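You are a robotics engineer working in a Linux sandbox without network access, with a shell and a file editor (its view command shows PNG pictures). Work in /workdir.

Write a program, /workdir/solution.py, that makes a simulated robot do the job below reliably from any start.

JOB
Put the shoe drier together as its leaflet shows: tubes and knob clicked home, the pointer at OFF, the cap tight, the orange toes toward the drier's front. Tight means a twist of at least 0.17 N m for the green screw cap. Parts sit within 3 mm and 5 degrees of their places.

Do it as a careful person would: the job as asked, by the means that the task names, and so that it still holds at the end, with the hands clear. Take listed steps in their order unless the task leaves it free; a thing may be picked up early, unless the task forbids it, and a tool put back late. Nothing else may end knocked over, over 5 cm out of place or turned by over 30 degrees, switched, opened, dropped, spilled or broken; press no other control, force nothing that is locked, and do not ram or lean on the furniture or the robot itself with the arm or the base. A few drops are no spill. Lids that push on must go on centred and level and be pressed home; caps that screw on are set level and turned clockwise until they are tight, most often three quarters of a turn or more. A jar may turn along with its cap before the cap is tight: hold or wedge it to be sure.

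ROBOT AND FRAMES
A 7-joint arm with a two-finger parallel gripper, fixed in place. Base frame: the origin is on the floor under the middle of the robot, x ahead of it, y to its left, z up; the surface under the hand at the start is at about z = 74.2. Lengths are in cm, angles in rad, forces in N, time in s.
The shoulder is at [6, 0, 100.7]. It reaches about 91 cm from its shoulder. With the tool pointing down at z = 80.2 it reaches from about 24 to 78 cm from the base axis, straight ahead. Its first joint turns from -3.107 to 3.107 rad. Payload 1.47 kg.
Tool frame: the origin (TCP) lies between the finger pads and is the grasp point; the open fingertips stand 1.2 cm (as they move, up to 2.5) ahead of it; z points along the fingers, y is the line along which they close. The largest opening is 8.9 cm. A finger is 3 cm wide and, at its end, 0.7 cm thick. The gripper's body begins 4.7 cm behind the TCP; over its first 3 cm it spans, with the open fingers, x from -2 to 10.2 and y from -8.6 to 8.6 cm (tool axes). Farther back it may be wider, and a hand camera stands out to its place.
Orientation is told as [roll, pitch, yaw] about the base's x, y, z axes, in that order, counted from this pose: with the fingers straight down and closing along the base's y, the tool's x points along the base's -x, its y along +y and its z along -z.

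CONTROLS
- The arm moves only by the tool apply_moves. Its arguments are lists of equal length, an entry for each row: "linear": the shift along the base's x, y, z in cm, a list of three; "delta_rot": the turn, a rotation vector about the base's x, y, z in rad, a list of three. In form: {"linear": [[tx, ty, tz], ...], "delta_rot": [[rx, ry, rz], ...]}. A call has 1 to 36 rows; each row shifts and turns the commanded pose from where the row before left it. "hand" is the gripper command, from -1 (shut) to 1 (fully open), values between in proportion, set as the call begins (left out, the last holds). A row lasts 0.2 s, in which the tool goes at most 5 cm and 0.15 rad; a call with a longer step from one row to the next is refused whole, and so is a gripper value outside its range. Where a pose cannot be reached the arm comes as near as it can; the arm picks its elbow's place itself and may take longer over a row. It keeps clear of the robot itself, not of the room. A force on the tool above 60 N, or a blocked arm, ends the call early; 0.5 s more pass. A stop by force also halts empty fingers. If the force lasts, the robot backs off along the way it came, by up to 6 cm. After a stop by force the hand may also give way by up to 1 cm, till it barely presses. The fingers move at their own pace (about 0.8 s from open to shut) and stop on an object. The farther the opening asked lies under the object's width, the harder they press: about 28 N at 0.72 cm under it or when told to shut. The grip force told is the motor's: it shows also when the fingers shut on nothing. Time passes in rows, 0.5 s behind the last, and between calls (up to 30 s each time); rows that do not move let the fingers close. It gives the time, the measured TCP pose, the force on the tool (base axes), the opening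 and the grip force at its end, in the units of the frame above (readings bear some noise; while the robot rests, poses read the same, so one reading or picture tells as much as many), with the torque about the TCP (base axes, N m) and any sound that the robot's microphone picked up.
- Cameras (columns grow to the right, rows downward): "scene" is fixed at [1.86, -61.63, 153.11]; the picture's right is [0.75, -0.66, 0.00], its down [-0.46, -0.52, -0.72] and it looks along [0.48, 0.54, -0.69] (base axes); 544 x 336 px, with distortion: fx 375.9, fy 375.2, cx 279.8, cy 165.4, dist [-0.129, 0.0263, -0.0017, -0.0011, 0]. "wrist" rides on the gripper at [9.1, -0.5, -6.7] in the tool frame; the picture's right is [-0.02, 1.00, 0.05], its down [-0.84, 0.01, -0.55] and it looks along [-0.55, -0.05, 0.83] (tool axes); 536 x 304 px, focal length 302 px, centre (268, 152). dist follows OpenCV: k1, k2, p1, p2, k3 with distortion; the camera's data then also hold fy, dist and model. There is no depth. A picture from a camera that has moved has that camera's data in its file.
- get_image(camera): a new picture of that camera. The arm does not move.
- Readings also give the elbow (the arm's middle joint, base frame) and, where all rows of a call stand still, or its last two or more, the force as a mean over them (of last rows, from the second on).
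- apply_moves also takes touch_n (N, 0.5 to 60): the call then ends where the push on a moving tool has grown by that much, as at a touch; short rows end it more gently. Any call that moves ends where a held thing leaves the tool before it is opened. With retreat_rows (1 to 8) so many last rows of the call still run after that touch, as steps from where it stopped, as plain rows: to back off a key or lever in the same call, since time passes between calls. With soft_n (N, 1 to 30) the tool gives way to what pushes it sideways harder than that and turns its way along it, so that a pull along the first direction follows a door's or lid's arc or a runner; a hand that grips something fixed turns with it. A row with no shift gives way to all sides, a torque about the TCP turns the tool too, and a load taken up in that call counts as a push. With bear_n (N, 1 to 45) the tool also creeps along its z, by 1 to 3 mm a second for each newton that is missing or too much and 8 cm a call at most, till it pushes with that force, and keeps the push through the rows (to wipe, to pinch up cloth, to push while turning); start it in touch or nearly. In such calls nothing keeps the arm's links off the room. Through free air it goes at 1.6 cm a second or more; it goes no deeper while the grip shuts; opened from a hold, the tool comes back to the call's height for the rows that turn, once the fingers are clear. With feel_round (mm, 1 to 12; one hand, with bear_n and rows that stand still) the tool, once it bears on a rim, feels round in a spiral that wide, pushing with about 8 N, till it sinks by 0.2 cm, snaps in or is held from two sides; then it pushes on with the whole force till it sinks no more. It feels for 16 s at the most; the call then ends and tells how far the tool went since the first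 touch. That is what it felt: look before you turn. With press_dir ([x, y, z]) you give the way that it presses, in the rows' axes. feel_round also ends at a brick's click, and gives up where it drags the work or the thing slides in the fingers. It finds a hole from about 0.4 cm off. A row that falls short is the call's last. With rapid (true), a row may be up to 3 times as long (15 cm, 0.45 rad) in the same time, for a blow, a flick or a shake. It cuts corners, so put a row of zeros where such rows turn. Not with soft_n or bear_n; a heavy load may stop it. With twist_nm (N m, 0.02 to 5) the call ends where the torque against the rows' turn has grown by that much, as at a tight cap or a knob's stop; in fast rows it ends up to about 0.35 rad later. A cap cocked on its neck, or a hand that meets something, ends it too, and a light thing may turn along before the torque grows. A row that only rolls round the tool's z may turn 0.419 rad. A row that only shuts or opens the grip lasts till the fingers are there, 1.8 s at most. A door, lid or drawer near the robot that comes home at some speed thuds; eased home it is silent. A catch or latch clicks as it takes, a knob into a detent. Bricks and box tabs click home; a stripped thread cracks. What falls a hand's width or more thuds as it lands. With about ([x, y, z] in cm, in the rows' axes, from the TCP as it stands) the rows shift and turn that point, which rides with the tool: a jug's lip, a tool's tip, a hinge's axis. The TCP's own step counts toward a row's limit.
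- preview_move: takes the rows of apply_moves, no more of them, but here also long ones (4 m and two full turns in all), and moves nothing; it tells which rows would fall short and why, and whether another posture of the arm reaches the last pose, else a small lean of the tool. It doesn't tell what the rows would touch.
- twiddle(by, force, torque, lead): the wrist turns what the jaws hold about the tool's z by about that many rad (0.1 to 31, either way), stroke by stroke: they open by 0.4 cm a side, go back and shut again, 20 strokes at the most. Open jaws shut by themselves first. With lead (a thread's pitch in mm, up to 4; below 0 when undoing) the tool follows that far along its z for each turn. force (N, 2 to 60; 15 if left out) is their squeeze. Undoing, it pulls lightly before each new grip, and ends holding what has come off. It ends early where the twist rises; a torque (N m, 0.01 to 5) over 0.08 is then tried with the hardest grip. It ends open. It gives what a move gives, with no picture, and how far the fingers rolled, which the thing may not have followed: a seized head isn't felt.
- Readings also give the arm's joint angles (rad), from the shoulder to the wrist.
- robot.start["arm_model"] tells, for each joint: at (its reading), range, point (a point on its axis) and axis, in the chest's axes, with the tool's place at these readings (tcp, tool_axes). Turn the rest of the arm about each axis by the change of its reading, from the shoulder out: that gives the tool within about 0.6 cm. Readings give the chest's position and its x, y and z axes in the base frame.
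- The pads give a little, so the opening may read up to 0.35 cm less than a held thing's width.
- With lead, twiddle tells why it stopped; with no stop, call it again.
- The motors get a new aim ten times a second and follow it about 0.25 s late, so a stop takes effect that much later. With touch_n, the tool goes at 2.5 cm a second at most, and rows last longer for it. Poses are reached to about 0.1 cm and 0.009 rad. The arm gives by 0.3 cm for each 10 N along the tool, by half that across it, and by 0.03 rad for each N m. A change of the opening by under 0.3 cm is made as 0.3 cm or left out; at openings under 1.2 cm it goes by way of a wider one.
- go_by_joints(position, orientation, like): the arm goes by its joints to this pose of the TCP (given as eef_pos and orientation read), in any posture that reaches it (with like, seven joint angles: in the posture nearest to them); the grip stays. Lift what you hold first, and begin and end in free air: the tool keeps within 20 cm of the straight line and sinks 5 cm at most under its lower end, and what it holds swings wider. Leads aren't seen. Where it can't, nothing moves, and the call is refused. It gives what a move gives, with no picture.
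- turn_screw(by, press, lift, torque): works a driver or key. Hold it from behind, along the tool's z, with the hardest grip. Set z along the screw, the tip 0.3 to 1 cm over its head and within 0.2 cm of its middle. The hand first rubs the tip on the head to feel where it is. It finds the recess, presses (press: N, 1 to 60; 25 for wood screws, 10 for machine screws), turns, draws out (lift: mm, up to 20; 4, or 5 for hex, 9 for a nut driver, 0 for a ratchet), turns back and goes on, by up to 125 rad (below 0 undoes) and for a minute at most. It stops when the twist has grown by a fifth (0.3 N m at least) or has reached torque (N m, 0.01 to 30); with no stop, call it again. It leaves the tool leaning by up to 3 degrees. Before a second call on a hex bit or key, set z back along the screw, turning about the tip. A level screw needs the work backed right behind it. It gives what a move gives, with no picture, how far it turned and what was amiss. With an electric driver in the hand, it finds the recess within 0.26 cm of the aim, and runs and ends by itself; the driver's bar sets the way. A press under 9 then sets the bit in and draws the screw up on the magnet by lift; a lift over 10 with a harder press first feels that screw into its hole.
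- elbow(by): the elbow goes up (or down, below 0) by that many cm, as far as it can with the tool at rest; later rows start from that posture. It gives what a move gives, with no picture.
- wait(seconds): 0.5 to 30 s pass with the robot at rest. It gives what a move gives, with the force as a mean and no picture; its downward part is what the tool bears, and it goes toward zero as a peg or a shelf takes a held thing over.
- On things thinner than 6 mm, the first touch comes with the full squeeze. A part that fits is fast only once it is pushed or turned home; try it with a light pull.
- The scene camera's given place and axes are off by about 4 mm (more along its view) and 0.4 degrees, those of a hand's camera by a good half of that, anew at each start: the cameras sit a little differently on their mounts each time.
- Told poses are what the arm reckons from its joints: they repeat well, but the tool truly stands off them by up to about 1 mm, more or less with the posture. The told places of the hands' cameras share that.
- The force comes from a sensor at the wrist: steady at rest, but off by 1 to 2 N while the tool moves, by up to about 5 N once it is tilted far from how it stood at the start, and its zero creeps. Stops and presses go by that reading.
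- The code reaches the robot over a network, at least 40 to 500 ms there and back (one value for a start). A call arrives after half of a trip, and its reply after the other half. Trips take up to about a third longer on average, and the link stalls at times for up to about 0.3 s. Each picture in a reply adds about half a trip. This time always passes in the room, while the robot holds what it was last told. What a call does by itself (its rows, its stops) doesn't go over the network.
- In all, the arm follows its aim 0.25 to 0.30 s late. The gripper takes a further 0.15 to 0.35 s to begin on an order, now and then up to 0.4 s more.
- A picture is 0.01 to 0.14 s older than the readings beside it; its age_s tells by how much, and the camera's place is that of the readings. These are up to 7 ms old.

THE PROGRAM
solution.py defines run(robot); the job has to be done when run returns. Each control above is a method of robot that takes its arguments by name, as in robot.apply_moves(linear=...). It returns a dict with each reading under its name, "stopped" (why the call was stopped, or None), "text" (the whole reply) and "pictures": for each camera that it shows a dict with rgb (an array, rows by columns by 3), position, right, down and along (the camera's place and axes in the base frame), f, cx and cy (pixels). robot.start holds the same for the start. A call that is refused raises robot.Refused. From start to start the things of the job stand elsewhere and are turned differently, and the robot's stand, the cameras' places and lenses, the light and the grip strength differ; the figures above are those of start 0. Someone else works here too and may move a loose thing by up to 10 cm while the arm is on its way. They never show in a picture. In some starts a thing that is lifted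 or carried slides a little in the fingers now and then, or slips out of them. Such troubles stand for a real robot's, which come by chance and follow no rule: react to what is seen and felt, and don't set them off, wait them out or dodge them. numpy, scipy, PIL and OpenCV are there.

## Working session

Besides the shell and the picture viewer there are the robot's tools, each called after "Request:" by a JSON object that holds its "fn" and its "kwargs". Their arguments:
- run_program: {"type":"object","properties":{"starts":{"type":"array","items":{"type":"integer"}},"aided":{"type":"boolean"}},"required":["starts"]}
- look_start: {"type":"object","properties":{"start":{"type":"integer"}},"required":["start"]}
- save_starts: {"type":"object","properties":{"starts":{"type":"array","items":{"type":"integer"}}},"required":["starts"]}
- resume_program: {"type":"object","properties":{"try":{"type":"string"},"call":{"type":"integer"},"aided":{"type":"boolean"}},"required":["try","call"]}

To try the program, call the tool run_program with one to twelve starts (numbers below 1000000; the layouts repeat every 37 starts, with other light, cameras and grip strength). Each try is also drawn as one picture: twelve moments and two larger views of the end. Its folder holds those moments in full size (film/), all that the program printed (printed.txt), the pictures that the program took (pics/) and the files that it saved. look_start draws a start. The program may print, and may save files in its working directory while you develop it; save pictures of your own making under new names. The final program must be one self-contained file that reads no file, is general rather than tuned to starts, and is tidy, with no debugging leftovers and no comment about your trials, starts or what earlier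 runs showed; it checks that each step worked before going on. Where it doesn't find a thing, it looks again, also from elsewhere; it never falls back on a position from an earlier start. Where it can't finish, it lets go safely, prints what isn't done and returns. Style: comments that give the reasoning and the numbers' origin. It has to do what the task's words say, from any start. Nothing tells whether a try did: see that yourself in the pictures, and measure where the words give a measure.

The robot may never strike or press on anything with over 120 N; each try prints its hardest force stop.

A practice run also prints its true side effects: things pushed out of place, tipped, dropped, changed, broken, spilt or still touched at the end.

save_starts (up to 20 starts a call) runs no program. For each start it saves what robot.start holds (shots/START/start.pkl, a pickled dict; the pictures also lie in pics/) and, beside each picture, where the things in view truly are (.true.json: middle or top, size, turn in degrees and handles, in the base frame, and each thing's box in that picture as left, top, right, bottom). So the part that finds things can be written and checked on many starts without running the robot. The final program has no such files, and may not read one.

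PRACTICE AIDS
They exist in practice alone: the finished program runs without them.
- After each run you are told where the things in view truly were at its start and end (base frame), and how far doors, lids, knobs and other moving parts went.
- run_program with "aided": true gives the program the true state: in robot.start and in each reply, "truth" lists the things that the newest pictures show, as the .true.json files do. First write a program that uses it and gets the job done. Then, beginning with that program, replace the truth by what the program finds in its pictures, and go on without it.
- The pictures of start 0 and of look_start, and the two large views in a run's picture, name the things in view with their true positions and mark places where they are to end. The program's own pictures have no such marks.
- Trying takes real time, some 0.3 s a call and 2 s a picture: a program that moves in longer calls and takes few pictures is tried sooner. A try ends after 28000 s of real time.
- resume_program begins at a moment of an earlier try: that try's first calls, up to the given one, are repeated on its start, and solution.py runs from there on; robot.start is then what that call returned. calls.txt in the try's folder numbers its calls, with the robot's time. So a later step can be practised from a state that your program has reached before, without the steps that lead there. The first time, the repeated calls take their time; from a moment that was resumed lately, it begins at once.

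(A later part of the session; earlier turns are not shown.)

```bash
cd /workdir && cat src/10_geometry.py src/20_shapes.py src/30_armmodel.py
```

```text
import itertools
import math
from collections import namedtuple

import cv2
import numpy as np
from scipy import ndimage
from scipy.spatial import ConvexHull, cKDTree
from scipy.spatial.transform import Rotation

cv2.setNumThreads(1)  # processor time passes in the room, so idle worker threads only cost


class Trouble(Exception):
    """A step did not work; the text says what was seen or felt."""


# ---------------------------------------------------------------------------------------------
# Geometry (cm, rad)
# ---------------------------------------------------------------------------------------------

UP = np.array([0.0, 0.0, 1.0])
TOOL_DOWN = np.diag([-1.0, 1.0, -1.0])  # the tool's axes at roll = pitch = yaw = 0


def rot_z(angle):
    c, s = math.cos(angle), math.sin(angle)
    return np.array([[c, -s, 0.0], [s, c, 0.0], [0.0, 0.0, 1.0]])


def rot_y(angle):
    c, s = math.cos(angle), math.sin(angle)
    return np.array([[c, 0.0, s], [0.0, 1.0, 0.0], [-s, 0.0, c]])


def rot(vector):
    return cv2.Rodrigues(np.asarray(vector, float))[0]


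def rot_vector(matrix):
    return Rotation.from_matrix(matrix).as_rotvec()


def norm(v):
    return np.linalg.norm(v, axis=-1)


def unit(v):
    return v / np.maximum(norm(v), 1e-9)[..., None]


def wrap(angle):
    return (angle + math.pi) % (2 * math.pi) - math.pi


class Pose:
    """A rigid frame: the columns of R are its axes, t is its origin."""

    def __init__(self, R, t):
        self.R, self.t = np.asarray(R, float), np.asarray(t, float)

    def __matmul__(self, other):
        return Pose(self.R @ other.R, self.R @ other.t + self.t)

    def __call__(self, points):
        return np.asarray(points) @ self.R.T + self.t

    def local(self, points):
        return (np.asarray(points) - self.t) @ self.R

    def inverse(self):
        return Pose(self.R.T, -self.t @ self.R)

    def shifted(self, by):
        return Pose(self.R, self.t + by)

    def raised(self, by):
        return self.shifted(by * UP)

    def backed(self, by):
        return self.shifted(-by * self.R[:, 2])

    def turned(self, vector, pivot):
        turn = rot(vector)
        return Pose(turn @ self.R, turn @ (self.t - pivot) + pivot)

    @property
    def yaw(self):
        return math.atan2(self.R[1, 0], self.R[0, 0])

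    @property
    def tilt(self):
        return math.acos(min(1.0, max(-1.0, self.R[2, 2])))


# ---------------------------------------------------------------------------------------------
# The kit. All sizes were measured in hand-camera pictures and hold for scale 1; the whole kit
# is a few percent larger or smaller together, and that one factor is measured on the base.
# ---------------------------------------------------------------------------------------------

# The base's frame lies in the middle of its top face; -y is the front (the printed side).
BASE_HALF, BASE_CORNER, BASE_HEIGHT = (11.8, 6.8), 1.6, 6.0
FRONT_SOCKETS = [(-9.2, -3.0), (9.2, -3.0)]
BACK_SOCKETS = [(-5.6, 4.0), (5.6, 4.0)]
SOCKET_HALF, SOCKET_CORNER = (1.70, 1.30), 0.45
SLOT, SLOT_HALF = (0.0, 4.0), (0.59, 2.29)
NECK, NECK_BORE, NECK_RADIUS, NECK_HEIGHT = (-2.9, -3.2), 1.3, 1.7, 0.8
SHAFT, SHAFT_HEIGHT = (2.9, -3.2), 1.1
INSERT_TOP, POCKET_FLOOR = 2.0, 0.8  # the packing inserts, over the table
SPIGOT = 1.6                         # length of a tube's narrow upper end, which takes a nozzle


def tube_sections(length):
    step = length - SPIGOT
    return [(0, 1.7, 1.3, 0, 0.5), (step, 1.7, 1.3, 0, 0.5), (step + 0.01, 1.38, 0.98, 0, 0.33),
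            (length - 0.2, 1.38, 0.98, 0, 0.33), (length, 1.28, 0.88, 0, 0.23)]


def round_sections(*rings):
    return [(z, r, r, 0, r) for z, r in rings]


# Each part is a stack of rounded rectangles (height, half x, half y, shift in y, corner radius)
# over the middle of its foot. The orange toe points along -y, the knob's pointer along +y.
SECTIONS = {
    "cedar": round_sections((0, 1.29), (3.45, 1.29), (3.6, 1.17)),
    "filter": [(0, 0.55, 2.3, 0, 0.03), (4.4, 0.55, 2.3, 0, 0.03),
               (4.41, 0.52, 1.31, 0, 0.1), (6.07, 0.52, 1.31, 0, 0.1)],
    "knob": round_sections((0, 1.56), (1.77, 1.45)),
    "cap": round_sections((0, 2.14), (2.65, 2.14), (2.8, 2.0)),
    "short tube": tube_sections(9.0),
    "long tube": tube_sections(14.0),
    "blue nozzle": [(0, 1.85, 1.45, 0, 0.6), (1.9, 1.85, 1.46, 0, 0.6), (3.0, 1.96, 0.78, 0, 0.55),
                    (5.46, 2.11, 0.67, 0, 0.55), (7.0, 1.81, 0.58, 0, 0.5), (7.75, 1.1, 0.47, 0, 0.3)],
    "orange nozzle": [(0, 1.85, 1.46, 0, 0.6), (1.93, 1.82, 1.48, 0, 0.55), (4.22, 2.01, 1.43, -0.34, 1.0),
                      (5.98, 2.24, 1.16, -1.25, 0.92), (7.4, 2.1, 0.91, -2.39, 0.72),
                      (8.27, 1.54, 0.54, -3.44, 0.53)],
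}
COLOUR = {"cedar": "wood", "filter": "grey", "knob": "dark", "cap": "green", "short tube": "dark",
          "long tube": "dark", "blue nozzle": "blue", "orange nozzle": "orange"}
ROUND = ("cedar", "knob", "cap")


def rounded_rectangle(half_x, half_y, radius, per_corner=4):
    """Its outline, counter-clockwise."""
    radius = min(radius, half_x - 1e-3, half_y - 1e-3)
    arc = np.linspace(0, math.pi / 2, per_corner)
    return np.concatenate([
        np.c_[sx * (half_x - radius) + radius * np.cos(arc + i * math.pi / 2),
              sy * (half_y - radius) + radius * np.sin(arc + i * math.pi / 2)]
        for i, (sx, sy) in enumerate([(1, 1), (-1, 1), (-1, -1), (1, -1)])])


def along_segments(starts, ends, lengths, spacing):
    """Evenly spread points on a set of segments, with each one's direction."""
    total = np.cumsum(lengths)
    at = np.arange(spacing / 2, total[-1], spacing)
    k = np.searchsorted(total, at)
    part = 1 - (total[k] - at) / lengths[k]
    return starts[k] + part[:, None] * (ends - starts)[k], unit(ends - starts)[k]


def rim(centre, z, half, radius, spacing=0.25):
    """Points and directions round a level rounded rectangle."""
    corners = rounded_rectangle(*half, radius, 8) + centre
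    corners = np.c_[corners, np.full(len(corners), z)]
    following = np.roll(corners, -1, 0)
    return along_segments(corners, following, norm(following - corners), spacing)


class Solid:
    """A closed triangle mesh through a stack of sections."""

    def __init__(self, sections, scale=1.0, per_corner=4):
        self.sections = np.array(sections, float) * scale
        n = 4 * per_corner
        self.rings = np.array([np.c_[rounded_rectangle(hx, hy, r, per_corner) + [0, y], np.full(n, z)]
                               for z, hx, hy, y, r in self.sections])
        self.vertices = self.rings.reshape(-1, 3)
        self.height = self.sections[-1, 0]
        top = len(self.vertices) - n
        faces = []
        for low, i in itertools.product(range(0, top, n), range(n)):
            a, b = low + i, low + (i + 1) % n
            faces += [(a, b, b + n), (a, b + n, a + n)]
        for i in range(1, n - 1):
            faces += [(0, i + 1, i), (top, top + i, top + i + 1)]
        owner = {(f[i], f[(i + 1) % 3]): k for k, f in enumerate(faces) for i in range(3)}
        self.faces = np.array(faces)
        self.edges = np.array([(a, b, k, owner[b, a]) for (a, b), k in owner.items()])
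        self.skin = np.concatenate([rim((0, y), z, (hx, hy), r, 0.6)[0] for z, hx, hy, y, r in self.slices(0.6)])
        self.middle = self.skin.mean(0)
        self.box = np.array([[self.vertices.min(0), self.vertices.max(0)]])

    def slices(self, spacing):
        levels = self.sections[:, 0]
        z = np.linspace(levels[0], levels[-1], 2 + int((levels[-1] - levels[0]) / spacing))
        return np.array([np.interp(z, levels, column) for column in self.sections.T]).T

    def paint(self, mask, pixels):
        """Fills the silhouette in, given the vertices' pixels: each storey of the stack is convex."""
        rings = np.round(np.clip(pixels, -4000, 4000) * 16).astype(np.int32).reshape(len(self.rings), -1, 2)
        for low, high in zip(rings, rings[1:]):
            cv2.fillConvexPoly(mask, cv2.convexHull(np.r_[low, high]), 1, cv2.LINE_8, 4)

    def outline(self, view, pose, count):
        """About `count` points of the silhouette in a view, and their directions (own frame)."""
        px = view.project(pose(self.vertices))
        a, b = (px[self.faces[:, i]] - px[self.faces[:, 0]] for i in (1, 2))
        facing = a[:, 0] * b[:, 1] < a[:, 1] * b[:, 0]
        first, second = self.edges[facing[self.edges[:, 2]] & ~facing[self.edges[:, 3]], :2].T
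        lengths = norm(px[second] - px[first]) + 1e-9
        points, directions = along_segments(self.vertices[first], self.vertices[second], lengths,
                                            lengths.sum() / count)
        # Folds that lie inside the silhouette are dropped: just outside them is still the part.
        low, zoom = px.min(0), 190 / np.ptp(px, axis=0).max()
        mask = np.zeros((200, 200), np.uint8)
        self.paint(mask, (px - low) * zoom + 5)
        at, outward = view.project_edges(pose, points, directions)
        column, row = np.round((at - low) * zoom + 5 + 2 * outward).astype(int).clip(0, 199).T
        outer = mask[row, column] == 0
        return points[outer], directions[outer]


class Kind(Solid):
    """One kind of part, at this start's scale, less the lowest `hidden` cm."""

    def __init__(self, name, scale, hidden=0.0):
        foot, *others = SECTIONS[name]
        super().__init__([(hidden, *foot[1:])] + others, scale, 8 if name in ROUND else 4)
        self.name, self.colour, self.round = name, COLOUR[name], name in ROUND
        self.two_way = name not in ("knob", "orange nozzle")  # also right when turned by half a turn

    def rests(self):
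        """The poses in which it can lie on a level face, with its middle over the origin; upright first."""
        planes = ConvexHull(self.vertices - self.middle).equations
        downs = [-UP]
        for plane in sorted(planes, key=lambda p: -p[3]):
            down = plane[:3]
            stable = (planes[:, :3] @ (-plane[3] * down) + planes[:, 3]).max() < 1e-3
            twins = np.linspace(0, 2 * math.pi, 24 if self.round else 2 if self.two_way else 1, endpoint=False)
            if stable and all(rot_z(turn) @ down @ known < 0.9 for known in downs for turn in twins):
                downs.append(down)
        poses = []
        for down in downs:
            axis = np.cross(down, -UP)
            turn = rot(unit(axis + [1e-6, 0, 0]) * math.atan2(norm(axis), -down[2]))
            poses.append(Pose(turn, -np.r_[(turn @ self.middle)[:2], (self.vertices @ turn[2]).min()]))
        return poses


def base_rims():
    """The base's sharp edges: points, directions, and +1 where it is brighter outside the rim."""
    rims = [(rim(c, 0, SOCKET_HALF, SOCKET_CORNER), 1) for c in FRONT_SOCKETS + BACK_SOCKETS]
    rims += [(rim(SLOT, 0, SLOT_HALF, 0.02), 1), (rim(NECK, NECK_HEIGHT, (NECK_BORE,) * 2, NECK_BORE), 1),
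             (rim(NECK, NECK_HEIGHT, (NECK_RADIUS,) * 2, NECK_RADIUS), -1)]
    return (np.concatenate([r[0] for r, _ in rims]), np.concatenate([r[1] for r, _ in rims]),
            np.concatenate([np.full(len(r[0]), sign) for r, sign in rims]))


BASE_RIMS = base_rims()
BASE_SECTIONS = [(-BASE_HEIGHT, *BASE_HALF, 0, BASE_CORNER), (-0.3, *BASE_HALF, 0, BASE_CORNER),
                 (0, BASE_HALF[0] - 0.2, BASE_HALF[1] - 0.2, 0, BASE_CORNER - 0.2)]


# ---------------------------------------------------------------------------------------------
# The arm and the hand, for planning. Link lengths are those of robot.start["arm_model"] with
# all joints turned back to zero.
# ---------------------------------------------------------------------------------------------

SHOULDER = np.array([6.0, 0.0, 100.7])
UPPER_ARM, FOREARM = np.array([5.25, 0.0, 29.3]), np.array([-7.75, 0.0, 34.25])
WRIST_TO_TCP = np.array([-7.6, 0.0, 24.68])
FLANGE = np.diag([-1.0, -1.0, 1.0])
LONGEST_REACH = 64.2  # shoulder to wrist; fully stretched it is 64.9
JOINT_LOW = np.array([-2.95, -1.9, -2.95, 0.1, -2.95, -1.5, -2.95])  # 0.1 rad inside the ranges
JOINT_HIGH = np.array([2.95, 1.9, 2.95, 2.95, 2.95, 2.6, 2.95])
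POLE, POLE_BERTH = np.array([-10.0, 19.0]), 13.0  # the elbow keeps this far from the pole on the robot's stand
SWINGS = (0.0, 0.3, -0.3, 0.6, -0.6)  # swinging the elbow aside closes the gap in the last joint's range
FULL_OPENING = 8.9


def azimuth(point):
    return math.atan2(point[1] - SHOULDER[1], point[0] - SHOULDER[0])


def radius(point):
    return math.hypot(point[0] - SHOULDER[0], point[1] - SHOULDER[1])


def polar(distance, angle, z):
    return np.array([SHOULDER[0] + distance * math.cos(angle), distance * math.sin(angle), z])


def forward(joints):
    """The tool's pose, and the places of the elbow and the wrist."""
    upper = rot_z(joints[0]) @ rot_y(joints[1]) @ rot_z(joints[2])
    fore = upper @ rot_y(joints[3])
    hand = fore @ rot_z(joints[4]) @ rot_y(joints[5])
    elbow = SHOULDER + upper @ UPPER_ARM
    wrist = elbow + fore @ FOREARM
    return Pose(hand @ rot_z(joints[6]) @ FLANGE, wrist + hand @ WRIST_TO_TCP), elbow, wrist


def posture(tool, swing=0.0):
    """Joint angles for a tool pose with the elbow `swing` rad off its highest place, or None."""
    l1, l2 = math.hypot(*UPPER_ARM), math.hypot(*FOREARM)
    straight = math.atan2(UPPER_ARM[0], UPPER_ARM[2]) - math.atan2(FOREARM[0], FOREARM[2])
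    z = tool.R[:, 2]
    on_axis = tool.t - WRIST_TO_TCP[2] * z - SHOULDER
    fore_axis = np.array([on_axis[0], on_axis[1], 0.0])
    # The wrist lies beside the tool's axis, on the side that the forearm comes from: iterate.
    for _ in range(6):
        side = fore_axis - (fore_axis @ z) * z
        wrist = on_axis + WRIST_TO_TCP[0] * side / max(math.hypot(*side), 1e-9)
        reach = math.hypot(*wrist)
        j4 = straight + math.acos(min(1.0, max(-1.0, (reach ** 2 - l1 ** 2 - l2 ** 2) / (2 * l1 * l2))))
        folded = UPPER_ARM + rot_y(j4) @ FOREARM
        j1 = math.atan2(wrist[1], wrist[0])
        j2, j3 = math.acos(wrist[2] / reach) - math.atan2(folded[0], folded[2]), 0.0
        upper = rot_z(j1) @ rot_y(j2)
        if swing:
            upper = rot(wrist / reach * swing) @ upper
        fore = upper @ rot_y(j4)
        fore_axis = fore[:, 2]
    if reach > LONGEST_REACH or norm((SHOULDER + upper @ UPPER_ARM)[:2] - POLE) < POLE_BERTH:
        return None
    if swing:
        s = -1.0 if upper[2, 0] > 0 else 1.0
        j1, j2 = math.atan2(s * upper[1, 2], s * upper[0, 2]), s * math.acos(upper[2, 2])
        j3 = math.atan2(s * upper[2, 1], -s * upper[2, 0])
    rest = fore.T @ tool.R @ FLANGE
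    joints = np.array([j1, j2, j3, j4, math.atan2(rest[1, 2], rest[0, 2]), math.acos(min(1.0, rest[2, 2])),
                       math.atan2(rest[2, 1], -rest[2, 0])])
    # A nearly straight wrist is singular: small moves would spin joints 5 and 7.
    if joints[5] < 0.3 or (joints < JOINT_LOW).any() or (joints > JOINT_HIGH).any():
        return None
    return joints


def any_posture(tool):
    return next((joints for joints in (posture(tool, swing) for swing in SWINGS) if joints is not None), None)


def within_reach(tool):
    """The pose, moved toward the middle of the arm's range as far as needed, and its joints; or None."""
    inward = rot_z(azimuth(tool.t))[:, 0] * (-1 if radius(tool.t) > 42 else 1)
    for shift in range(0, 32, 2):
        joints = any_posture(tool.shifted(shift * inward))
        if joints is not None:
            return tool.shifted(shift * inward), joints
    return None


def tip_ahead(opening):
    """The fingertips swing on 5.5 cm links: 1.2 cm ahead of the TCP when open, up to 2.5 cm."""
    return math.sqrt(5.5 ** 2 - (3.55 - (FULL_OPENING - opening) / 2) ** 2) - 3.0


def finger_boxes(opening):
    """Low and high corners (tool frame) of boxes round each finger, which thickens toward its links."""
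    tip, y = tip_ahead(opening), opening / 2
    one = np.array([[(-1.5, y, tip - 1.5), (1.5, y + 0.85, tip)],
                    [(-1.6, y, tip - 3.8), (1.6, y + 1.4, tip - 1.5)],
                    [(-1.6, y + 0.2, tip - 5.0), (1.6, y + 2.6, tip - 3.8)],
                    [(-1.6, y + 0.3, -7.7), (1.6, y + 4.15, tip - 5.0)]])
    return np.r_[one, np.sort(one * [1, -1, 1], axis=1)]


# Palm, gripper housing with its plug, wrist, hand camera and the camera's rod (tool frame).
BODY_BOXES = np.array([[(-2.1, -5.0, -7.7), (2.1, 5.0, -4.7)], [(-4.0, -6.5, -15.0), (4.0, 6.5, -7.7)],
                       [(-6.0, -2.0, -15.0), (-4.0, 2.0, -10.0)], [(-5.0, -5.0, -29.0), (5.0, 5.0, -15.0)],
                       [(7.5, -2.0, -10.0), (12.0, 2.0, -5.6)], [(4.0, -1.0, -15.0), (9.0, 1.0, -9.0)]])


CORNER_PICKS = np.array(list(itertools.product((0, 1), repeat=3)))


def box_corners(boxes):
    return boxes[:, CORNER_PICKS, np.arange(3)].reshape(-1, 3)


def segment_distance(points, a, b):
    part = np.clip((points - a) @ (b - a) / ((b - a) @ (b - a)), 0, 1)
    return norm(points - a - part[:, None] * (b - a))


def box_distance(points, boxes):
    """Distance from each point to the nearest box, negative inside."""
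    beyond = np.abs(points[:, None] - boxes.mean(1)) - (boxes[:, 1] - boxes[:, 0]) / 2
    return (norm(np.maximum(beyond, 0)) + np.minimum(beyond.max(2), 0)).min(1)


def tool_pose(reading):
    return Pose(Rotation.from_euler("xyz", reading["orientation"]).as_matrix() @ TOOL_DOWN, reading["eef_pos"])
```

```bash
cd /workdir && cat src/40_views.py
```

```text
# ---------------------------------------------------------------------------------------------
# Pictures, and fitting known shapes to their edges
# ---------------------------------------------------------------------------------------------

class Lens:
    """What is learnt about a camera at this start: the error of its told place, and its colour cast."""

    def __init__(self):
        self.error = np.zeros(6)  # shift and turn, in the camera's own axes
        self.gain = np.ones(3, np.float32)


def sample(image, pixels, mode=cv2.INTER_LINEAR):
    """The image's values at a two-dimensional array of pixel positions."""
    return cv2.remap(image, pixels.astype(np.float32), None, mode)


def ramp(x, zero, one):
    return np.clip((x - zero) / (one - zero), 0, 1)


def colour_maps(rgb):
    """How much (0 to 1) each pixel of a white-balanced picture looks like each material.

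    The logarithms of red / green and blue / green hardly change with shade or exposure. Typical values:
    blue (-0.65, 0.5), green (-0.7, -0.4), orange (0.6, -0.7), cedar and cardboard (0.2, -0.25),
    the mat (-0.22, -0.1), dark plastic (-0.03, 0.07).
    """
    soft = cv2.GaussianBlur(rgb, (0, 0), 0.7) + 8  # the offset calms the grain in black areas
    red, blue = np.log(soft[..., 0] / soft[..., 1]), np.log(soft[..., 2] / soft[..., 1])
    light = soft.mean(2) / soft.mean()
    warm, green = 0.6 * red - 0.8 * blue, -0.85 * red - 0.52 * blue
    grey = ramp(np.hypot(red + 0.02, blue - 0.07), 0.3, 0.2) * ramp(warm, 0.12, 0.04) * ramp(green, 0.15, 0.08)
    return {
        "blue": ramp(0.6 * blue - 0.8 * red, 0.28, 0.48) * ramp(blue, 0.1, 0.2) * ramp(red, -0.1, -0.2),
        "green": ramp(green, 0.36, 0.52) * ramp(blue, -0.1, -0.2) * ramp(red, -0.15, -0.3),
        "orange": ramp(warm, 0.38, 0.58) * ramp(red, 0.18, 0.3) * ramp(blue, -0.2, -0.3),
        "wood": (ramp(warm, 0.06, 0.16) * ramp(warm, 0.8, 0.6) * ramp(red, 0.0, 0.08) * ramp(blue, 0.0, -0.06)
                 * ramp(blue + 1.3 * red, -0.38, -0.25)),
        "dark": np.maximum(grey * ramp(light, 1.15, 0.8), ramp(light, 0.3, 0.2)),
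        "grey": np.maximum(grey, ramp(light, 0.3, 0.2)),
        "mat": ramp(green, 0.06, 0.12) * ramp(green, 0.55, 0.45) * ramp(blue, 0.16, 0.08) * ramp(red, 0.0, -0.06),
        "pale": ramp(np.hypot(red, blue), 0.25, 0.18) * ramp(light, 0.45, 0.6),
    }


class View:
    """One picture, with the tool's pose and opening if it is the hand camera's."""

    def __init__(self, picture, lens, tool=None, opening=None):
        self.raw, self.lens, self.tool = picture["rgb"], lens, tool
        self.rgb = self.raw.astype(np.float32)
        self.grey = self.rgb.mean(2)
        self.told = Pose(np.array([picture["right"], picture["down"], picture["along"]]).T, picture["position"])
        self.f = picture["f"]
        self.centre = np.array([picture["cx"], picture["cy"]]) - 0.5  # pixel centres are whole numbers
        self.distortion = picture.get("dist")
        self.colours = {}
        self.correct()
        self.clear = np.zeros(self.grey.shape, np.uint8)  # 1 where neither border nor finger is in the way
        self.clear[3:-3, 3:-3] = 1
        if tool is not None:
            for box in finger_boxes(opening)[[0, 1, 2, 4, 5, 6]]:
                corners = box_corners(box[None] + [[-0.15], [0.15]])
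                cv2.fillConvexPoly(self.clear, cv2.convexHull(self.project(tool(corners)).astype(np.int32)), 0)

    def correct(self):
        """Takes over what is now known about the lens."""
        self.camera = self.told @ Pose(rot(self.lens.error[3:]), self.lens.error[:3])
        self.colours = {}

    def project(self, points):
        local = self.camera.local(points)
        flat = local[..., :2] / np.maximum(local[..., 2:], 0.5)
        if self.distortion is not None:
            r2 = np.minimum((flat ** 2).sum(-1, keepdims=True), 1.5)
            flat = flat * (1 + self.distortion[0] * r2 + self.distortion[1] * r2 ** 2)
        return flat * self.f + self.centre

    def project_edges(self, pose, points, directions):
        """Pixels of edge points, and the unit normals that point out of the outline."""
        at = self.project(pose(points))
        tangent = unit(self.project(pose(points + 0.01 * directions)) - at)
        return at, np.c_[-tangent[:, 1], tangent[:, 0]]

    def on_level(self, pixels, z):
        """Where the pixels' rays meet the height z."""
        rays = np.c_[(pixels - self.centre) / self.f, np.ones(len(pixels))] @ self.camera.R.T
        return self.camera.t + rays * ((z - self.camera.t[2]) / np.minimum(rays[:, 2], -1e-3))[:, None]

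    def shows(self, pixels, mask=None):
        mask = self.clear if mask is None else mask
        column = np.clip(np.round(pixels[..., 0]), 0, mask.shape[1] - 1).astype(int)
        row = np.clip(np.round(pixels[..., 1]), 0, mask.shape[0] - 1).astype(int)
        return mask[row, column] > 0

    def without(self, solids):
        """The clear pixels that none of these (solid, pose) covers or borders on."""
        covered = np.zeros_like(self.clear)
        for solid, pose in solids:
            if self.camera.local(pose(solid.middle))[2] > 1:
                solid.paint(covered, self.project(pose(solid.vertices)))
        return self.clear & (1 - cv2.dilate(covered, np.ones((7, 7), np.uint8)))

    def colour(self, name):
        if not self.colours:
            self.colours = {name: image.astype(np.float32)
                            for name, image in colour_maps(self.rgb * self.lens.gain).items()}
        return self.colours[name]


def find_edges(image, at, normals, reach, sign, least):
    """Searches along each normal for a step of at least `least` per pixel. `sign` tells whether a
    one-channel image rises or falls there. Gives the offsets (sub-pixel) and where one was found."""
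    steps = np.arange(-reach - 1, reach + 1.01, 0.25)
    profile = sample(image, at[:, None] + steps[:, None] * normals[:, None], cv2.INTER_CUBIC)
    slope = profile[:, 4:] - profile[:, :-4]
    slope = norm(slope) if slope.ndim == 3 else slope * np.reshape(sign, (-1, 1))
    before, here, after, steps = slope[:, :-2], slope[:, 1:-1], slope[:, 2:], steps[3:-3]
    peak = (here >= before) & (here > after) & (here > least)
    best = np.arange(len(at)), np.argmax(peak * np.sqrt(np.abs(here)) * np.exp(-0.5 * (steps / reach) ** 2), 1)
    bend = np.minimum(before[best] - 2 * here[best] + after[best], -1e-6)
    return steps[best[1]] + 0.125 * np.clip((before[best] - after[best]) / bend, -1, 1), peak[best]


# One view's evidence: points of the model (its own frame), the pixels at which their edges were
# found, the edges' normals, and how many points were looked for.
Matches = namedtuple("Matches", "view points pixels normals sought")
Fit = namedtuple("Fit", "pose growth support count spread")
EDGE_NOISE = 1.0  # px; more than one edge point's own noise, since neighbours err together
POSTURE_NOISE = np.array([0.03] * 3 + [0.0007] * 3)  # how the told pose's error differs between views


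def match_edges(view, pose, points, directions, mask, image, reach, sign, least):
    at, normals = view.project_edges(pose, points, directions)
    seen = view.shows(at, mask)
    if not seen.any():
        return None
    points, at, normals = points[seen], at[seen], normals[seen]
    offset, found = find_edges(image, at, normals, reach, sign[seen] if np.ndim(sign) else sign, least)
    return Matches(view, points[found], (at + offset[:, None] * normals)[found], normals[found], len(at))


def fit_pose(start, views, match, reaches, freedom, frame=None, calibrate=False):
    """Moves a model until its edges lie on the pictures' edges (robust Gauss-Newton).

    match(view, pose, growth, reach) gives a view's Matches. `freedom` holds the expected errors of
    `start`: three shifts and three turns in the axes of `frame` (level, at the model's origin, if left
    out). With `calibrate`, the model's size and the error of the camera's mount are fitted as well.
    """
    frame = frame or Pose(np.eye(3), start.t)
    lens = views[0].lens
    size = 13 if calibrate else 6
    prior = np.diag(1 / np.maximum(np.r_[freedom, 0.1, [0.2] * 3, [0.004] * 3][:size], 1e-5) ** 2)
    wobble = np.diag(1 / (POSTURE_NOISE * (1 if len(views) > 1 else 1e-3)) ** 2)
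    x = np.r_[np.zeros(7), lens.error]

    def placed():
        return start.turned(frame.R @ x[3:6], frame.t).shifted(frame.R @ x[:3])

    for reach in reaches:
        grown = 1 + x[6]
        evidence = [m for m in (match(view, placed(), grown, reach) for view in views) if m]
        for _ in range(3):
            pose, hessian, gradient, close = placed(), prior.copy(), prior @ x[:size], 0
            for view, points, pixels, normals, _ in evidence:
                world = pose(points * (1 + x[6]) / grown)
                local = view.camera.local(world)
                miss = ((view.project(world) - pixels) * normals).sum(1)
                # How the miss changes as the point moves, in the camera's axes and in the room's.
                pull = view.f / local[:, 2:] * np.c_[normals, -(normals * local[:, :2]).sum(1) / local[:, 2]]
                push = pull @ view.camera.R.T
                by_camera = -np.c_[pull, np.cross(local, pull)]
                by_model = np.c_[push @ frame.R, np.cross(world - frame(x[:3]), push) @ frame.R,
                                 (push * (world - pose.t)).sum(1), by_camera][:, :size]
                weight = 1 / (1 + (miss / (0.3 * reach)) ** 2)[:, None] / EDGE_NOISE ** 2
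                # Each view's own small pose error is solved for and taken out (Schur complement).
                mixed = by_model.T @ (weight * by_camera)
                relief = mixed @ np.linalg.inv(by_camera.T @ (weight * by_camera) + wobble)
                hessian += by_model.T @ (weight * by_model) - relief @ mixed.T
                gradient += (weight * by_model).T @ miss - relief @ ((weight * by_camera).T @ miss)
                close += (np.abs(miss) < 1.2).sum()
            x[:size] -= np.linalg.solve(hessian, gradient)
            if calibrate:
                lens.error = x[7:].copy()
                for view in views:
                    view.correct()
    sought = sum(m.sought for m in evidence)
    return Fit(placed(), 1 + x[6], close / max(sought, 1), close, np.sqrt(np.diag(np.linalg.inv(hessian)))[:6])


class Grid:
    """A level raster over part of the room; rows run along y, columns along x."""

    def __init__(self, low, high, cell):
        self.low, self.cell = np.asarray(low, float)[:2], cell
        self.x, self.y = np.meshgrid(np.arange(low[0], high[0], cell), np.arange(low[1], high[1], cell))

    def pixels(self, view, z):
        return view.project(np.dstack([self.x, self.y, np.full_like(self.x, z)]))

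    def value(self, image, point):
        column, row = np.round((point[:2] - self.low) / self.cell).astype(int)
        return image[np.clip(row, 0, image.shape[0] - 1), np.clip(column, 0, image.shape[1] - 1)]

    def point(self, row, column, z):
        return np.r_[self.low + self.cell * np.array([column, row]), z]


def spot_base(view, grid, z, scales, yaws):
    """Best match (score, pose, scale) of the base's top, white with dark holes, in one view."""
    pixels = grid.pixels(view, z)
    whiteness = cv2.GaussianBlur(view.rgb.min(2), (0, 0), 0.8)
    plan = np.where(view.shows(pixels), sample(whiteness, pixels), whiteness.mean()).astype(np.float32)
    # A faint pattern keeps the normalised match from blowing up where the picture is blank.
    plan += 12 * (np.indices(plan.shape).sum(0) % 2).astype(np.float32)
    half = int(16.5 / grid.cell)
    best = (-1.0, None, None)
    for scale, yaw in itertools.product(scales, yaws):
        def patch(*outlines):
            image = np.zeros((2 * half + 1,) * 2, np.float32)
            for outline in outlines:
                corners = outline * scale @ rot_z(yaw)[:2, :2].T / grid.cell + half
                cv2.fillConvexPoly(image, np.round(corners * 16).astype(np.int32), 1, cv2.LINE_8, 4)
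            return image

        def mean(weights, image=plan):
            return cv2.filter2D(image, -1, weights / weights.sum(), borderType=cv2.BORDER_REPLICATE)

        holes = [patch(rounded_rectangle(1.3, 0.9, 0.3) + c) for c in FRONT_SOCKETS + BACK_SOCKETS]
        marks = patch(*[rounded_rectangle(2.2, 1.8, 0.3) + c for c in FRONT_SOCKETS + BACK_SOCKETS],
                      rounded_rectangle(1.1, 2.8, 0.1) + SLOT, rounded_rectangle(2.4, 2.4, 2.4) + NECK,
                      rounded_rectangle(1.8, 1.8, 1.8) + SHAFT)
        face = patch(rounded_rectangle(11.2, 6.2, 1.5)) * (1 - marks)
        around = patch(rounded_rectangle(13.6, 8.6, 3)) - patch(rounded_rectangle(12.4, 7.4, 2))
        white = mean(face)
        uneven = np.sqrt(np.maximum(mean(face, plan ** 2) - white ** 2, 0))
        score = (white - 0.65 * mean(sum(holes)) - 0.35 * mean(around) - uneven) / (white + 20)
        row, column = np.unravel_index(score.argmax(), score.shape)
        if score[row, column] > best[0]:
            best = (score[row, column], Pose(rot_z(yaw), grid.point(row, column, z)), scale)
    return best


def base_matcher(scale, covers=()):
    """Matches the rims on the base's top, leaving out what `covers` (solid, pose) hide."""
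    masks = {}
    body = Solid(BASE_SECTIONS, scale)

    def match(view, pose, growth, reach):
        if view not in masks:
            masks[view] = view.without(covers)
        points, directions, signs = BASE_RIMS
        points = points * scale
        if reach > 2:
            # From afar a hole's floor can be taken for its rim. The top's outline cannot be
            # mistaken, but it is rounded, so it only serves to get near.
            border, along = body.outline(view, pose, 400)
            top = border[:, 2] > -0.4
            points, directions = np.r_[points, border[top]], np.r_[directions, along[top]]
            signs = np.r_[signs, np.full(top.sum(), -1)]
        return match_edges(view, pose, points * growth, directions, masks[view], view.grey, reach, signs, 5)

    return match
```

```bash
cd /workdir && cat src/50_finding.py src/60_arm.py
```

```text
# ---------------------------------------------------------------------------------------------
# Finding the parts, and what else stands on the table
# ---------------------------------------------------------------------------------------------

Sighting = namedtuple("Sighting", "score kind pose")
TALLEST = 30.0  # cm; the leaflet stands 27 high and a detergent bottle 28


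def balance(views, base, scale):
    """Takes the blank strip along the middle of the base's top as white."""
    strip = base(scale * np.array([(x, y, 0) for x in range(-10, 11) for y in (0.3, 1.2)]))
    whites = [np.median(sample(view.rgb, view.project(strip)[None])[0], axis=0)
              for view in views if view.shows(view.project(strip)).mean() > 0.8]
    views[0].lens.gain = np.median([white.mean() / white for white in whites], axis=0).astype(np.float32)
    for view in views:
        view.correct()


def part_matcher(kind, covers=()):
    """Matches a part's silhouette: by its colour from afar, then by any sharp edge."""
    masks = {}

    def match(view, pose, _, reach):
        if view not in masks:
            distance = norm(pose(kind.middle) - view.camera.t)
            masks[view] = view.without([(solid, at) for solid, at in covers
                                        if norm(at(solid.middle) - view.camera.t) < distance])
        points, directions = kind.outline(view, pose, 120)
        if reach > 2:
            return match_edges(view, pose, points, directions, masks[view], view.colour(kind.colour), reach, -1, 0.1)
        return match_edges(view, pose, points, directions, masks[view], view.rgb, reach, 1, 7)

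    return match


def stencil(kind, pose, view):
    """The silhouette and a 4 px band round it, as two small masks, with the place of their corner."""
    pixels = view.project(pose(kind.vertices)).clip(-200, 800)
    corner = np.floor(pixels.min(0)) - 6
    inside = np.zeros((np.ptp(pixels, axis=0)[::-1] + 14).astype(int), np.uint8)
    kind.paint(inside, pixels - corner)
    band = cv2.dilate(inside, cv2.getStructuringElement(cv2.MORPH_ELLIPSE, (9, 9))) - inside
    return inside.astype(np.float32), band.astype(np.float32), corner


def colour_match(kind, pose, views, shifts=np.zeros((1, 3))):
    """For each shift of the pose: how much more of the part's colour lies inside its silhouette than
    round it, as a mean over the views."""
    total, weight = np.zeros(len(shifts)), np.full(len(shifts), 1e-6)
    middle = pose(kind.middle)
    for view in views:
        inside, band, corner = stencil(kind, pose, view)
        moves = view.project(middle + shifts) - view.project(middle)
        low = np.floor(moves.min(0))
        size = (inside.shape[::-1] + moves.max(0) - low + 2).astype(int)
        crop = np.c_[np.eye(2), -(corner + low)]
        clear = cv2.warpAffine(view.clear, crop, tuple(size)).astype(np.float32)
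        colour = cv2.warpAffine(view.colour(kind.colour), crop, tuple(size)) * clear
        (filled, seen), (spilt, seen_round) = (
            [sample(cv2.matchTemplate(image, mask / mask.sum(), cv2.TM_CCORR), (moves - low)[None])[0]
             for image in (colour, clear)] for mask in (inside, band))
        total += seen ** 2 * (filled / np.maximum(seen, 0.05) - spilt / np.maximum(seen_round, 0.05))
        weight += seen ** 2
    return total / np.maximum(weight, 0.6 * min(2, len(views)))


def best_views(views, point, most=5):
    """The views that show a point and its surroundings, the most direct ones first."""
    around = point + 1.5 * np.array([(1, 0, 0), (-1, 0, 0), (0, 1, 0), (0, -1, 0), (0, 0, 1)])
    showing = [view for view in views if view.shows(view.project(around)).sum() >= 4]
    return sorted(showing, key=lambda view: norm(view.camera.local(point)[:2] * [1, 1.5]))[:most]


def settle(kind, pose, views, freedom, covers=(), reaches=(6, 4, 3, 2, 1.5)):
    """Fits a part to the views; the score (0 to 1) counts its colour and its edges alike."""
    frame = Pose(np.eye(3), pose(kind.middle))
    fit = fit_pose(pose, views, part_matcher(kind, covers), reaches, freedom, frame)
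    return Sighting((colour_match(kind, fit.pose, views)[0] + fit.support) / 2, kind, fit.pose)


def colour_plan(views, colour, grid, z):
    """The mean of a colour over the views, at the height z, and the number of views that show each cell."""
    total, count = np.zeros(grid.x.shape, np.float32), np.zeros(grid.x.shape, np.float32)
    for view in views:
        pixels = grid.pixels(view, z)
        seen = view.shows(pixels)
        total += seen * sample(view.colour(colour), pixels)
        count += seen
    return total / np.maximum(count, min(2, len(views))), count


def colour_spots(views, colour, grid, levels, most):
    """Places where the views agree on a part-sized patch of a colour, the clearest first."""
    spots = []
    for z in levels:
        plan = colour_plan(views, colour, grid, z)[0] ** 2
        patch = cv2.GaussianBlur(plan, (0, 0), 0.7 / grid.cell) - cv2.GaussianBlur(plan, (0, 0), 2.5 / grid.cell)
        peaks = (patch == ndimage.maximum_filter(patch, int(4 / grid.cell))) & (patch > 0.1)
        spots += [(patch[row, column], grid.point(row, column, z)) for row, column in np.argwhere(peaks)]
    chosen = []
    for _, spot in sorted(spots, key=lambda s: -s[0]):
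        if len(chosen) < most and all(norm((spot - other)[:2]) > 2 for other in chosen):
            chosen.append(spot)
    return chosen


def examine(kind, spot, views, floors, fallen=False, covers=()):
    """The best pose for a part near a spot: upright on one of the floors or, if `fallen`, any way up."""
    views = best_views(views, spot)
    if len(views) < 2:  # a single view cannot tell a part from its picture on the leaflet
        return Sighting(0.0, kind, None)
    spread = max(2.0, 0.4 * kind.height) if fallen else 2.0
    steps = np.linspace(-spread, spread, 2 * int(spread / 0.3) + 1)
    shifts = np.array(list(itertools.product(steps, steps, np.array(floors) - floors[0])))
    guesses = []
    for rest in kind.rests() if fallen else kind.rests()[:1]:
        on_end = abs(rest.R[2, 2]) > 0.99
        turn = 1 if on_end and kind.round else 180 if on_end and kind.two_way else 360
        tries = []
        for yaw in np.radians(np.arange(0, turn, 10 if fallen else 20)):
            pose = Pose(rot_z(yaw), np.r_[spot[:2], floors[0]]) @ rest
            scores = colour_match(kind, pose, views, shifts)
            tries.append((scores.max(), pose.shifted(shifts[scores.argmax()])))
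        tries.sort(key=lambda t: -t[0])
        # The best yaw, and the best one well apart from it: the ends of a part are easily confused.
        guesses += tries[:1] + [t for t in tries if norm(rot_vector(t[1].R @ tries[0][1].R.T)) > 1][:1]
    best = max(score for score, _ in guesses)
    freedom = (1, 1, 0.5, 0.15, 0.15, 0.3) if fallen else (1, 1, 0.05, 0, 0, 0.3)
    fits = [settle(kind, pose, views, freedom, covers) for score, pose in guesses if score > max(0.25, best - 0.12)]
    return max(fits, key=lambda s: s.score, default=Sighting(0.0, kind, None))


def pointer_yaw(knob, pose, views):
    """The knob's yaw, from the white line that runs from the middle of its top to the rim."""
    angles = np.radians(np.arange(360))
    radii = np.linspace(0.35, 0.8, 10) * knob.sections[-1, 1]
    fan = pose.t + np.dstack([np.outer(radii, np.cos(angles)), np.outer(radii, np.sin(angles)),
                              np.full((10, 360), knob.height)])
    light = sum(sample(view.grey, view.project(fan), cv2.INTER_CUBIC).mean(0)
                for view in views if view.shows(view.project(fan)).all())
    if np.ndim(light) == 0 or light.max() - np.median(light) < 25:
        raise Trouble("the knob's pointer is not to be seen")
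    off = wrap(angles - angles[light.argmax()])
    weight = np.maximum(light - (light.max() + 2 * np.median(light)) / 3, 0) * (np.abs(off) < 0.6)
    return angles[light.argmax()] + weight @ off / weight.sum() - math.pi / 2


def disc(radius_cells):
    return cv2.getStructuringElement(cv2.MORPH_ELLIPSE, (2 * round(radius_cells) + 1,) * 2)


def cardboard_plan(views, grid, z):
    """The cells that lie on a wide sheet of cardboard: the packing inserts, with what stands in them."""
    plan = (colour_plan(views, "wood", grid, z)[0] > 0.55).astype(np.uint8)
    plan = cv2.morphologyEx(plan, cv2.MORPH_OPEN, disc(0.5 / grid.cell))
    _, labels, stats, _ = cv2.connectedComponentsWithStats(plan, connectivity=4)
    sheets = np.zeros_like(plan)
    for label in np.flatnonzero(stats[1:, cv2.CC_STAT_AREA] * grid.cell ** 2 > 100) + 1:
        sheet = cv2.morphologyEx((labels == label).astype(np.uint8), cv2.MORPH_CLOSE, disc(6 / grid.cell))
        sheets |= cv2.morphologyEx(sheet, cv2.MORPH_OPEN, disc(3 / grid.cell))
    return sheets


def strangeness(view):
    """For each pixel: -1 on wide blank ground, about 0 on what merely has the ground's colours, else +1."""
    grey = cv2.GaussianBlur(view.grey, (0, 0), 1.2)
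    blank = cv2.morphologyEx(grey, cv2.MORPH_GRADIENT, disc(2)) < 0.1 * grey + 3
    coloured, pale = np.maximum(view.colour("mat"), view.colour("wood")) > 0.5, view.colour("pale") > 0.5
    # The stone top is as pale as the leaflet, but its blank patches are wider than any on the leaflet.
    ground = (cv2.dilate(cv2.erode(np.uint8(blank & coloured), disc(8)), disc(11)) & coloured
              | cv2.dilate(cv2.erode(np.uint8(blank & pale), disc(24)), disc(30)) & pale)
    return np.select([ground > 0, coloured | pale & blank], [-1, -0.15], 1).astype(np.float32)


def skyline(views, grid, table, known):
    """For each cell, up to what height over the table something unknown may stand there.

    A view that sees the ground through a place votes for its being free, one that sees something
    strange votes against, and one that sees a known thing all but abstains. Things stand on the table,
    so the votes are added up from there, and the column ends where their sum is greatest.
    """
    heights = np.arange(0, TALLEST, 2.0)
    votes, seen = (np.zeros((len(heights), *grid.x.shape), np.float32) for _ in range(2))
    for view in views:
        vote = np.where(view.without(known), strangeness(view), np.float32(-0.15)) * view.clear
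        for level, height in enumerate(heights):
            pixels = grid.pixels(view, table + height)
            votes[level] += sample(vote, pixels)
            seen[level] += view.shows(pixels)
    total = ndimage.uniform_filter(votes + 0.02 * (seen == 0), (1, 3, 3)).cumsum(0)  # unseen counts as taken
    # Between the robot and the mat's edge the views show only the robot's own stand.
    mat = cv2.erode(np.uint8(colour_plan(views, "mat", grid, table)[0] > 0.6), disc(2))
    if mat.any():
        cv2.fillConvexPoly(mat, cv2.convexHull(cv2.findNonZero(mat)), 1)
    taken = (total.max(0) > 0.2) & ((mat > 0) | (np.hypot(grid.x - SHOULDER[0], grid.y) > 38))
    return ndimage.grey_opening(np.where(taken, heights[total.argmax(0)] + 1, 0), size=(3, 3))


# ---------------------------------------------------------------------------------------------
# Driving the arm
# ---------------------------------------------------------------------------------------------

class Arm:
    """The robot's controls in terms of poses. `aim` is the commanded pose, `tool` the measured one."""

    def __init__(self, robot):
        self.robot, self.lens, self.clicks = robot, Lens(), 0
        self.take(robot.start)
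        self.aim = self.tool
        self.eye = self.look()  # kept for its geometry: what the camera would show from another pose

    def take(self, reading):
        self.reading, self.tool = reading, tool_pose(reading)
        self.joints, self.opening = np.array(reading["joint angles"]), reading["gripper_width"]
        self.force = np.array(reading.get("mean force", reading["wrist_force"]))
        self.clicks += "click" in reading.get("text", "")

    def look(self):
        return View(self.robot.get_image(camera="wrist")["pictures"]["wrist"], self.lens, self.tool, self.opening)

    def would_see(self, tool, point):
        pixel = self.eye.project(self.eye.tool(tool.local(point)))
        return (pixel > 25).all() and (pixel < np.array(self.eye.grey.shape[::-1]) - 25).all()

    def move(self, goal, step=3.0, turn=0.14, pivot=None, still=0, **options):
        """Goes straight to the goal, turning about `pivot`. Gives the reason if it was stopped."""
        start = self.aim
        pivot = start.t if pivot is None else pivot
        rotation = rot_vector(goal.R @ start.R.T)
        shift = goal.t - start.turned(rotation, pivot).t
        count = math.ceil(max(1, norm(shift) / step, norm(rotation) / turn))
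        poses = [start.turned(rotation * part, pivot).shifted(shift * part) for part in np.linspace(0, 1, count + 1)]
        for first in range(0, count, 36 - still):
            leg = poses[first:first + 37 - still]
            rest = [[0.0, 0.0, 0.0]] * still
            self.take(self.robot.apply_moves(linear=np.diff([pose.t for pose in leg], axis=0).tolist() + rest,
                                             delta_rot=[(rotation / count).tolist()] * (len(leg) - 1) + rest,
                                             **options))
            stopped, self.aim = self.reading["stopped"], leg[-1]
            if stopped and "on the row's line" in stopped and norm(rotation) < 0.01:
                self.aim = start.shifted(unit(shift) * ((self.tool.t - start.t) @ unit(shift)))
            elif stopped or "bear_n" in options or "soft_n" in options:
                self.aim = self.tool
            if stopped:
                return stopped
        return None

    def glide(self, goal, **options):
        """A straight move that is to meet nothing."""
        stopped = self.move(goal, **options)
        if stopped:
            raise Trouble(stopped)

    def swing(self, goal, joints):
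        """Goes by the joints, which keeps the elbow high; straight if the robot finds no such way."""
        orientation = Rotation.from_matrix(goal.R @ TOOL_DOWN).as_euler("xyz")
        try:
            self.take(self.robot.go_by_joints(position=goal.t.tolist(), orientation=orientation.tolist(),
                                              like=joints.tolist()))
        except self.robot.Refused:
            for between in np.linspace(self.joints, joints, 2 + int(np.abs(joints - self.joints).max() / 0.6))[1:-1]:
                self.glide(forward(between)[0])
            self.glide(goal)
        self.aim = goal
        if self.reading["stopped"]:
            self.aim = self.tool
            raise Trouble(self.reading["stopped"])

    def open(self, width):
        self.move(self.aim, hand=hand_order(width))

    def shut(self):
        self.move(self.aim, still=1, hand=-1.0)

    def bear(self, force, rows, **options):
        """Pushes straight down with this force for so many rows."""
        return self.move(self.aim, still=rows - 1, bear_n=force, press_dir=[0.0, 0.0, -1.0], **options)


def hand_order(width):
    return float(np.clip(2 * width / FULL_OPENING - 1, -1, 1))
```

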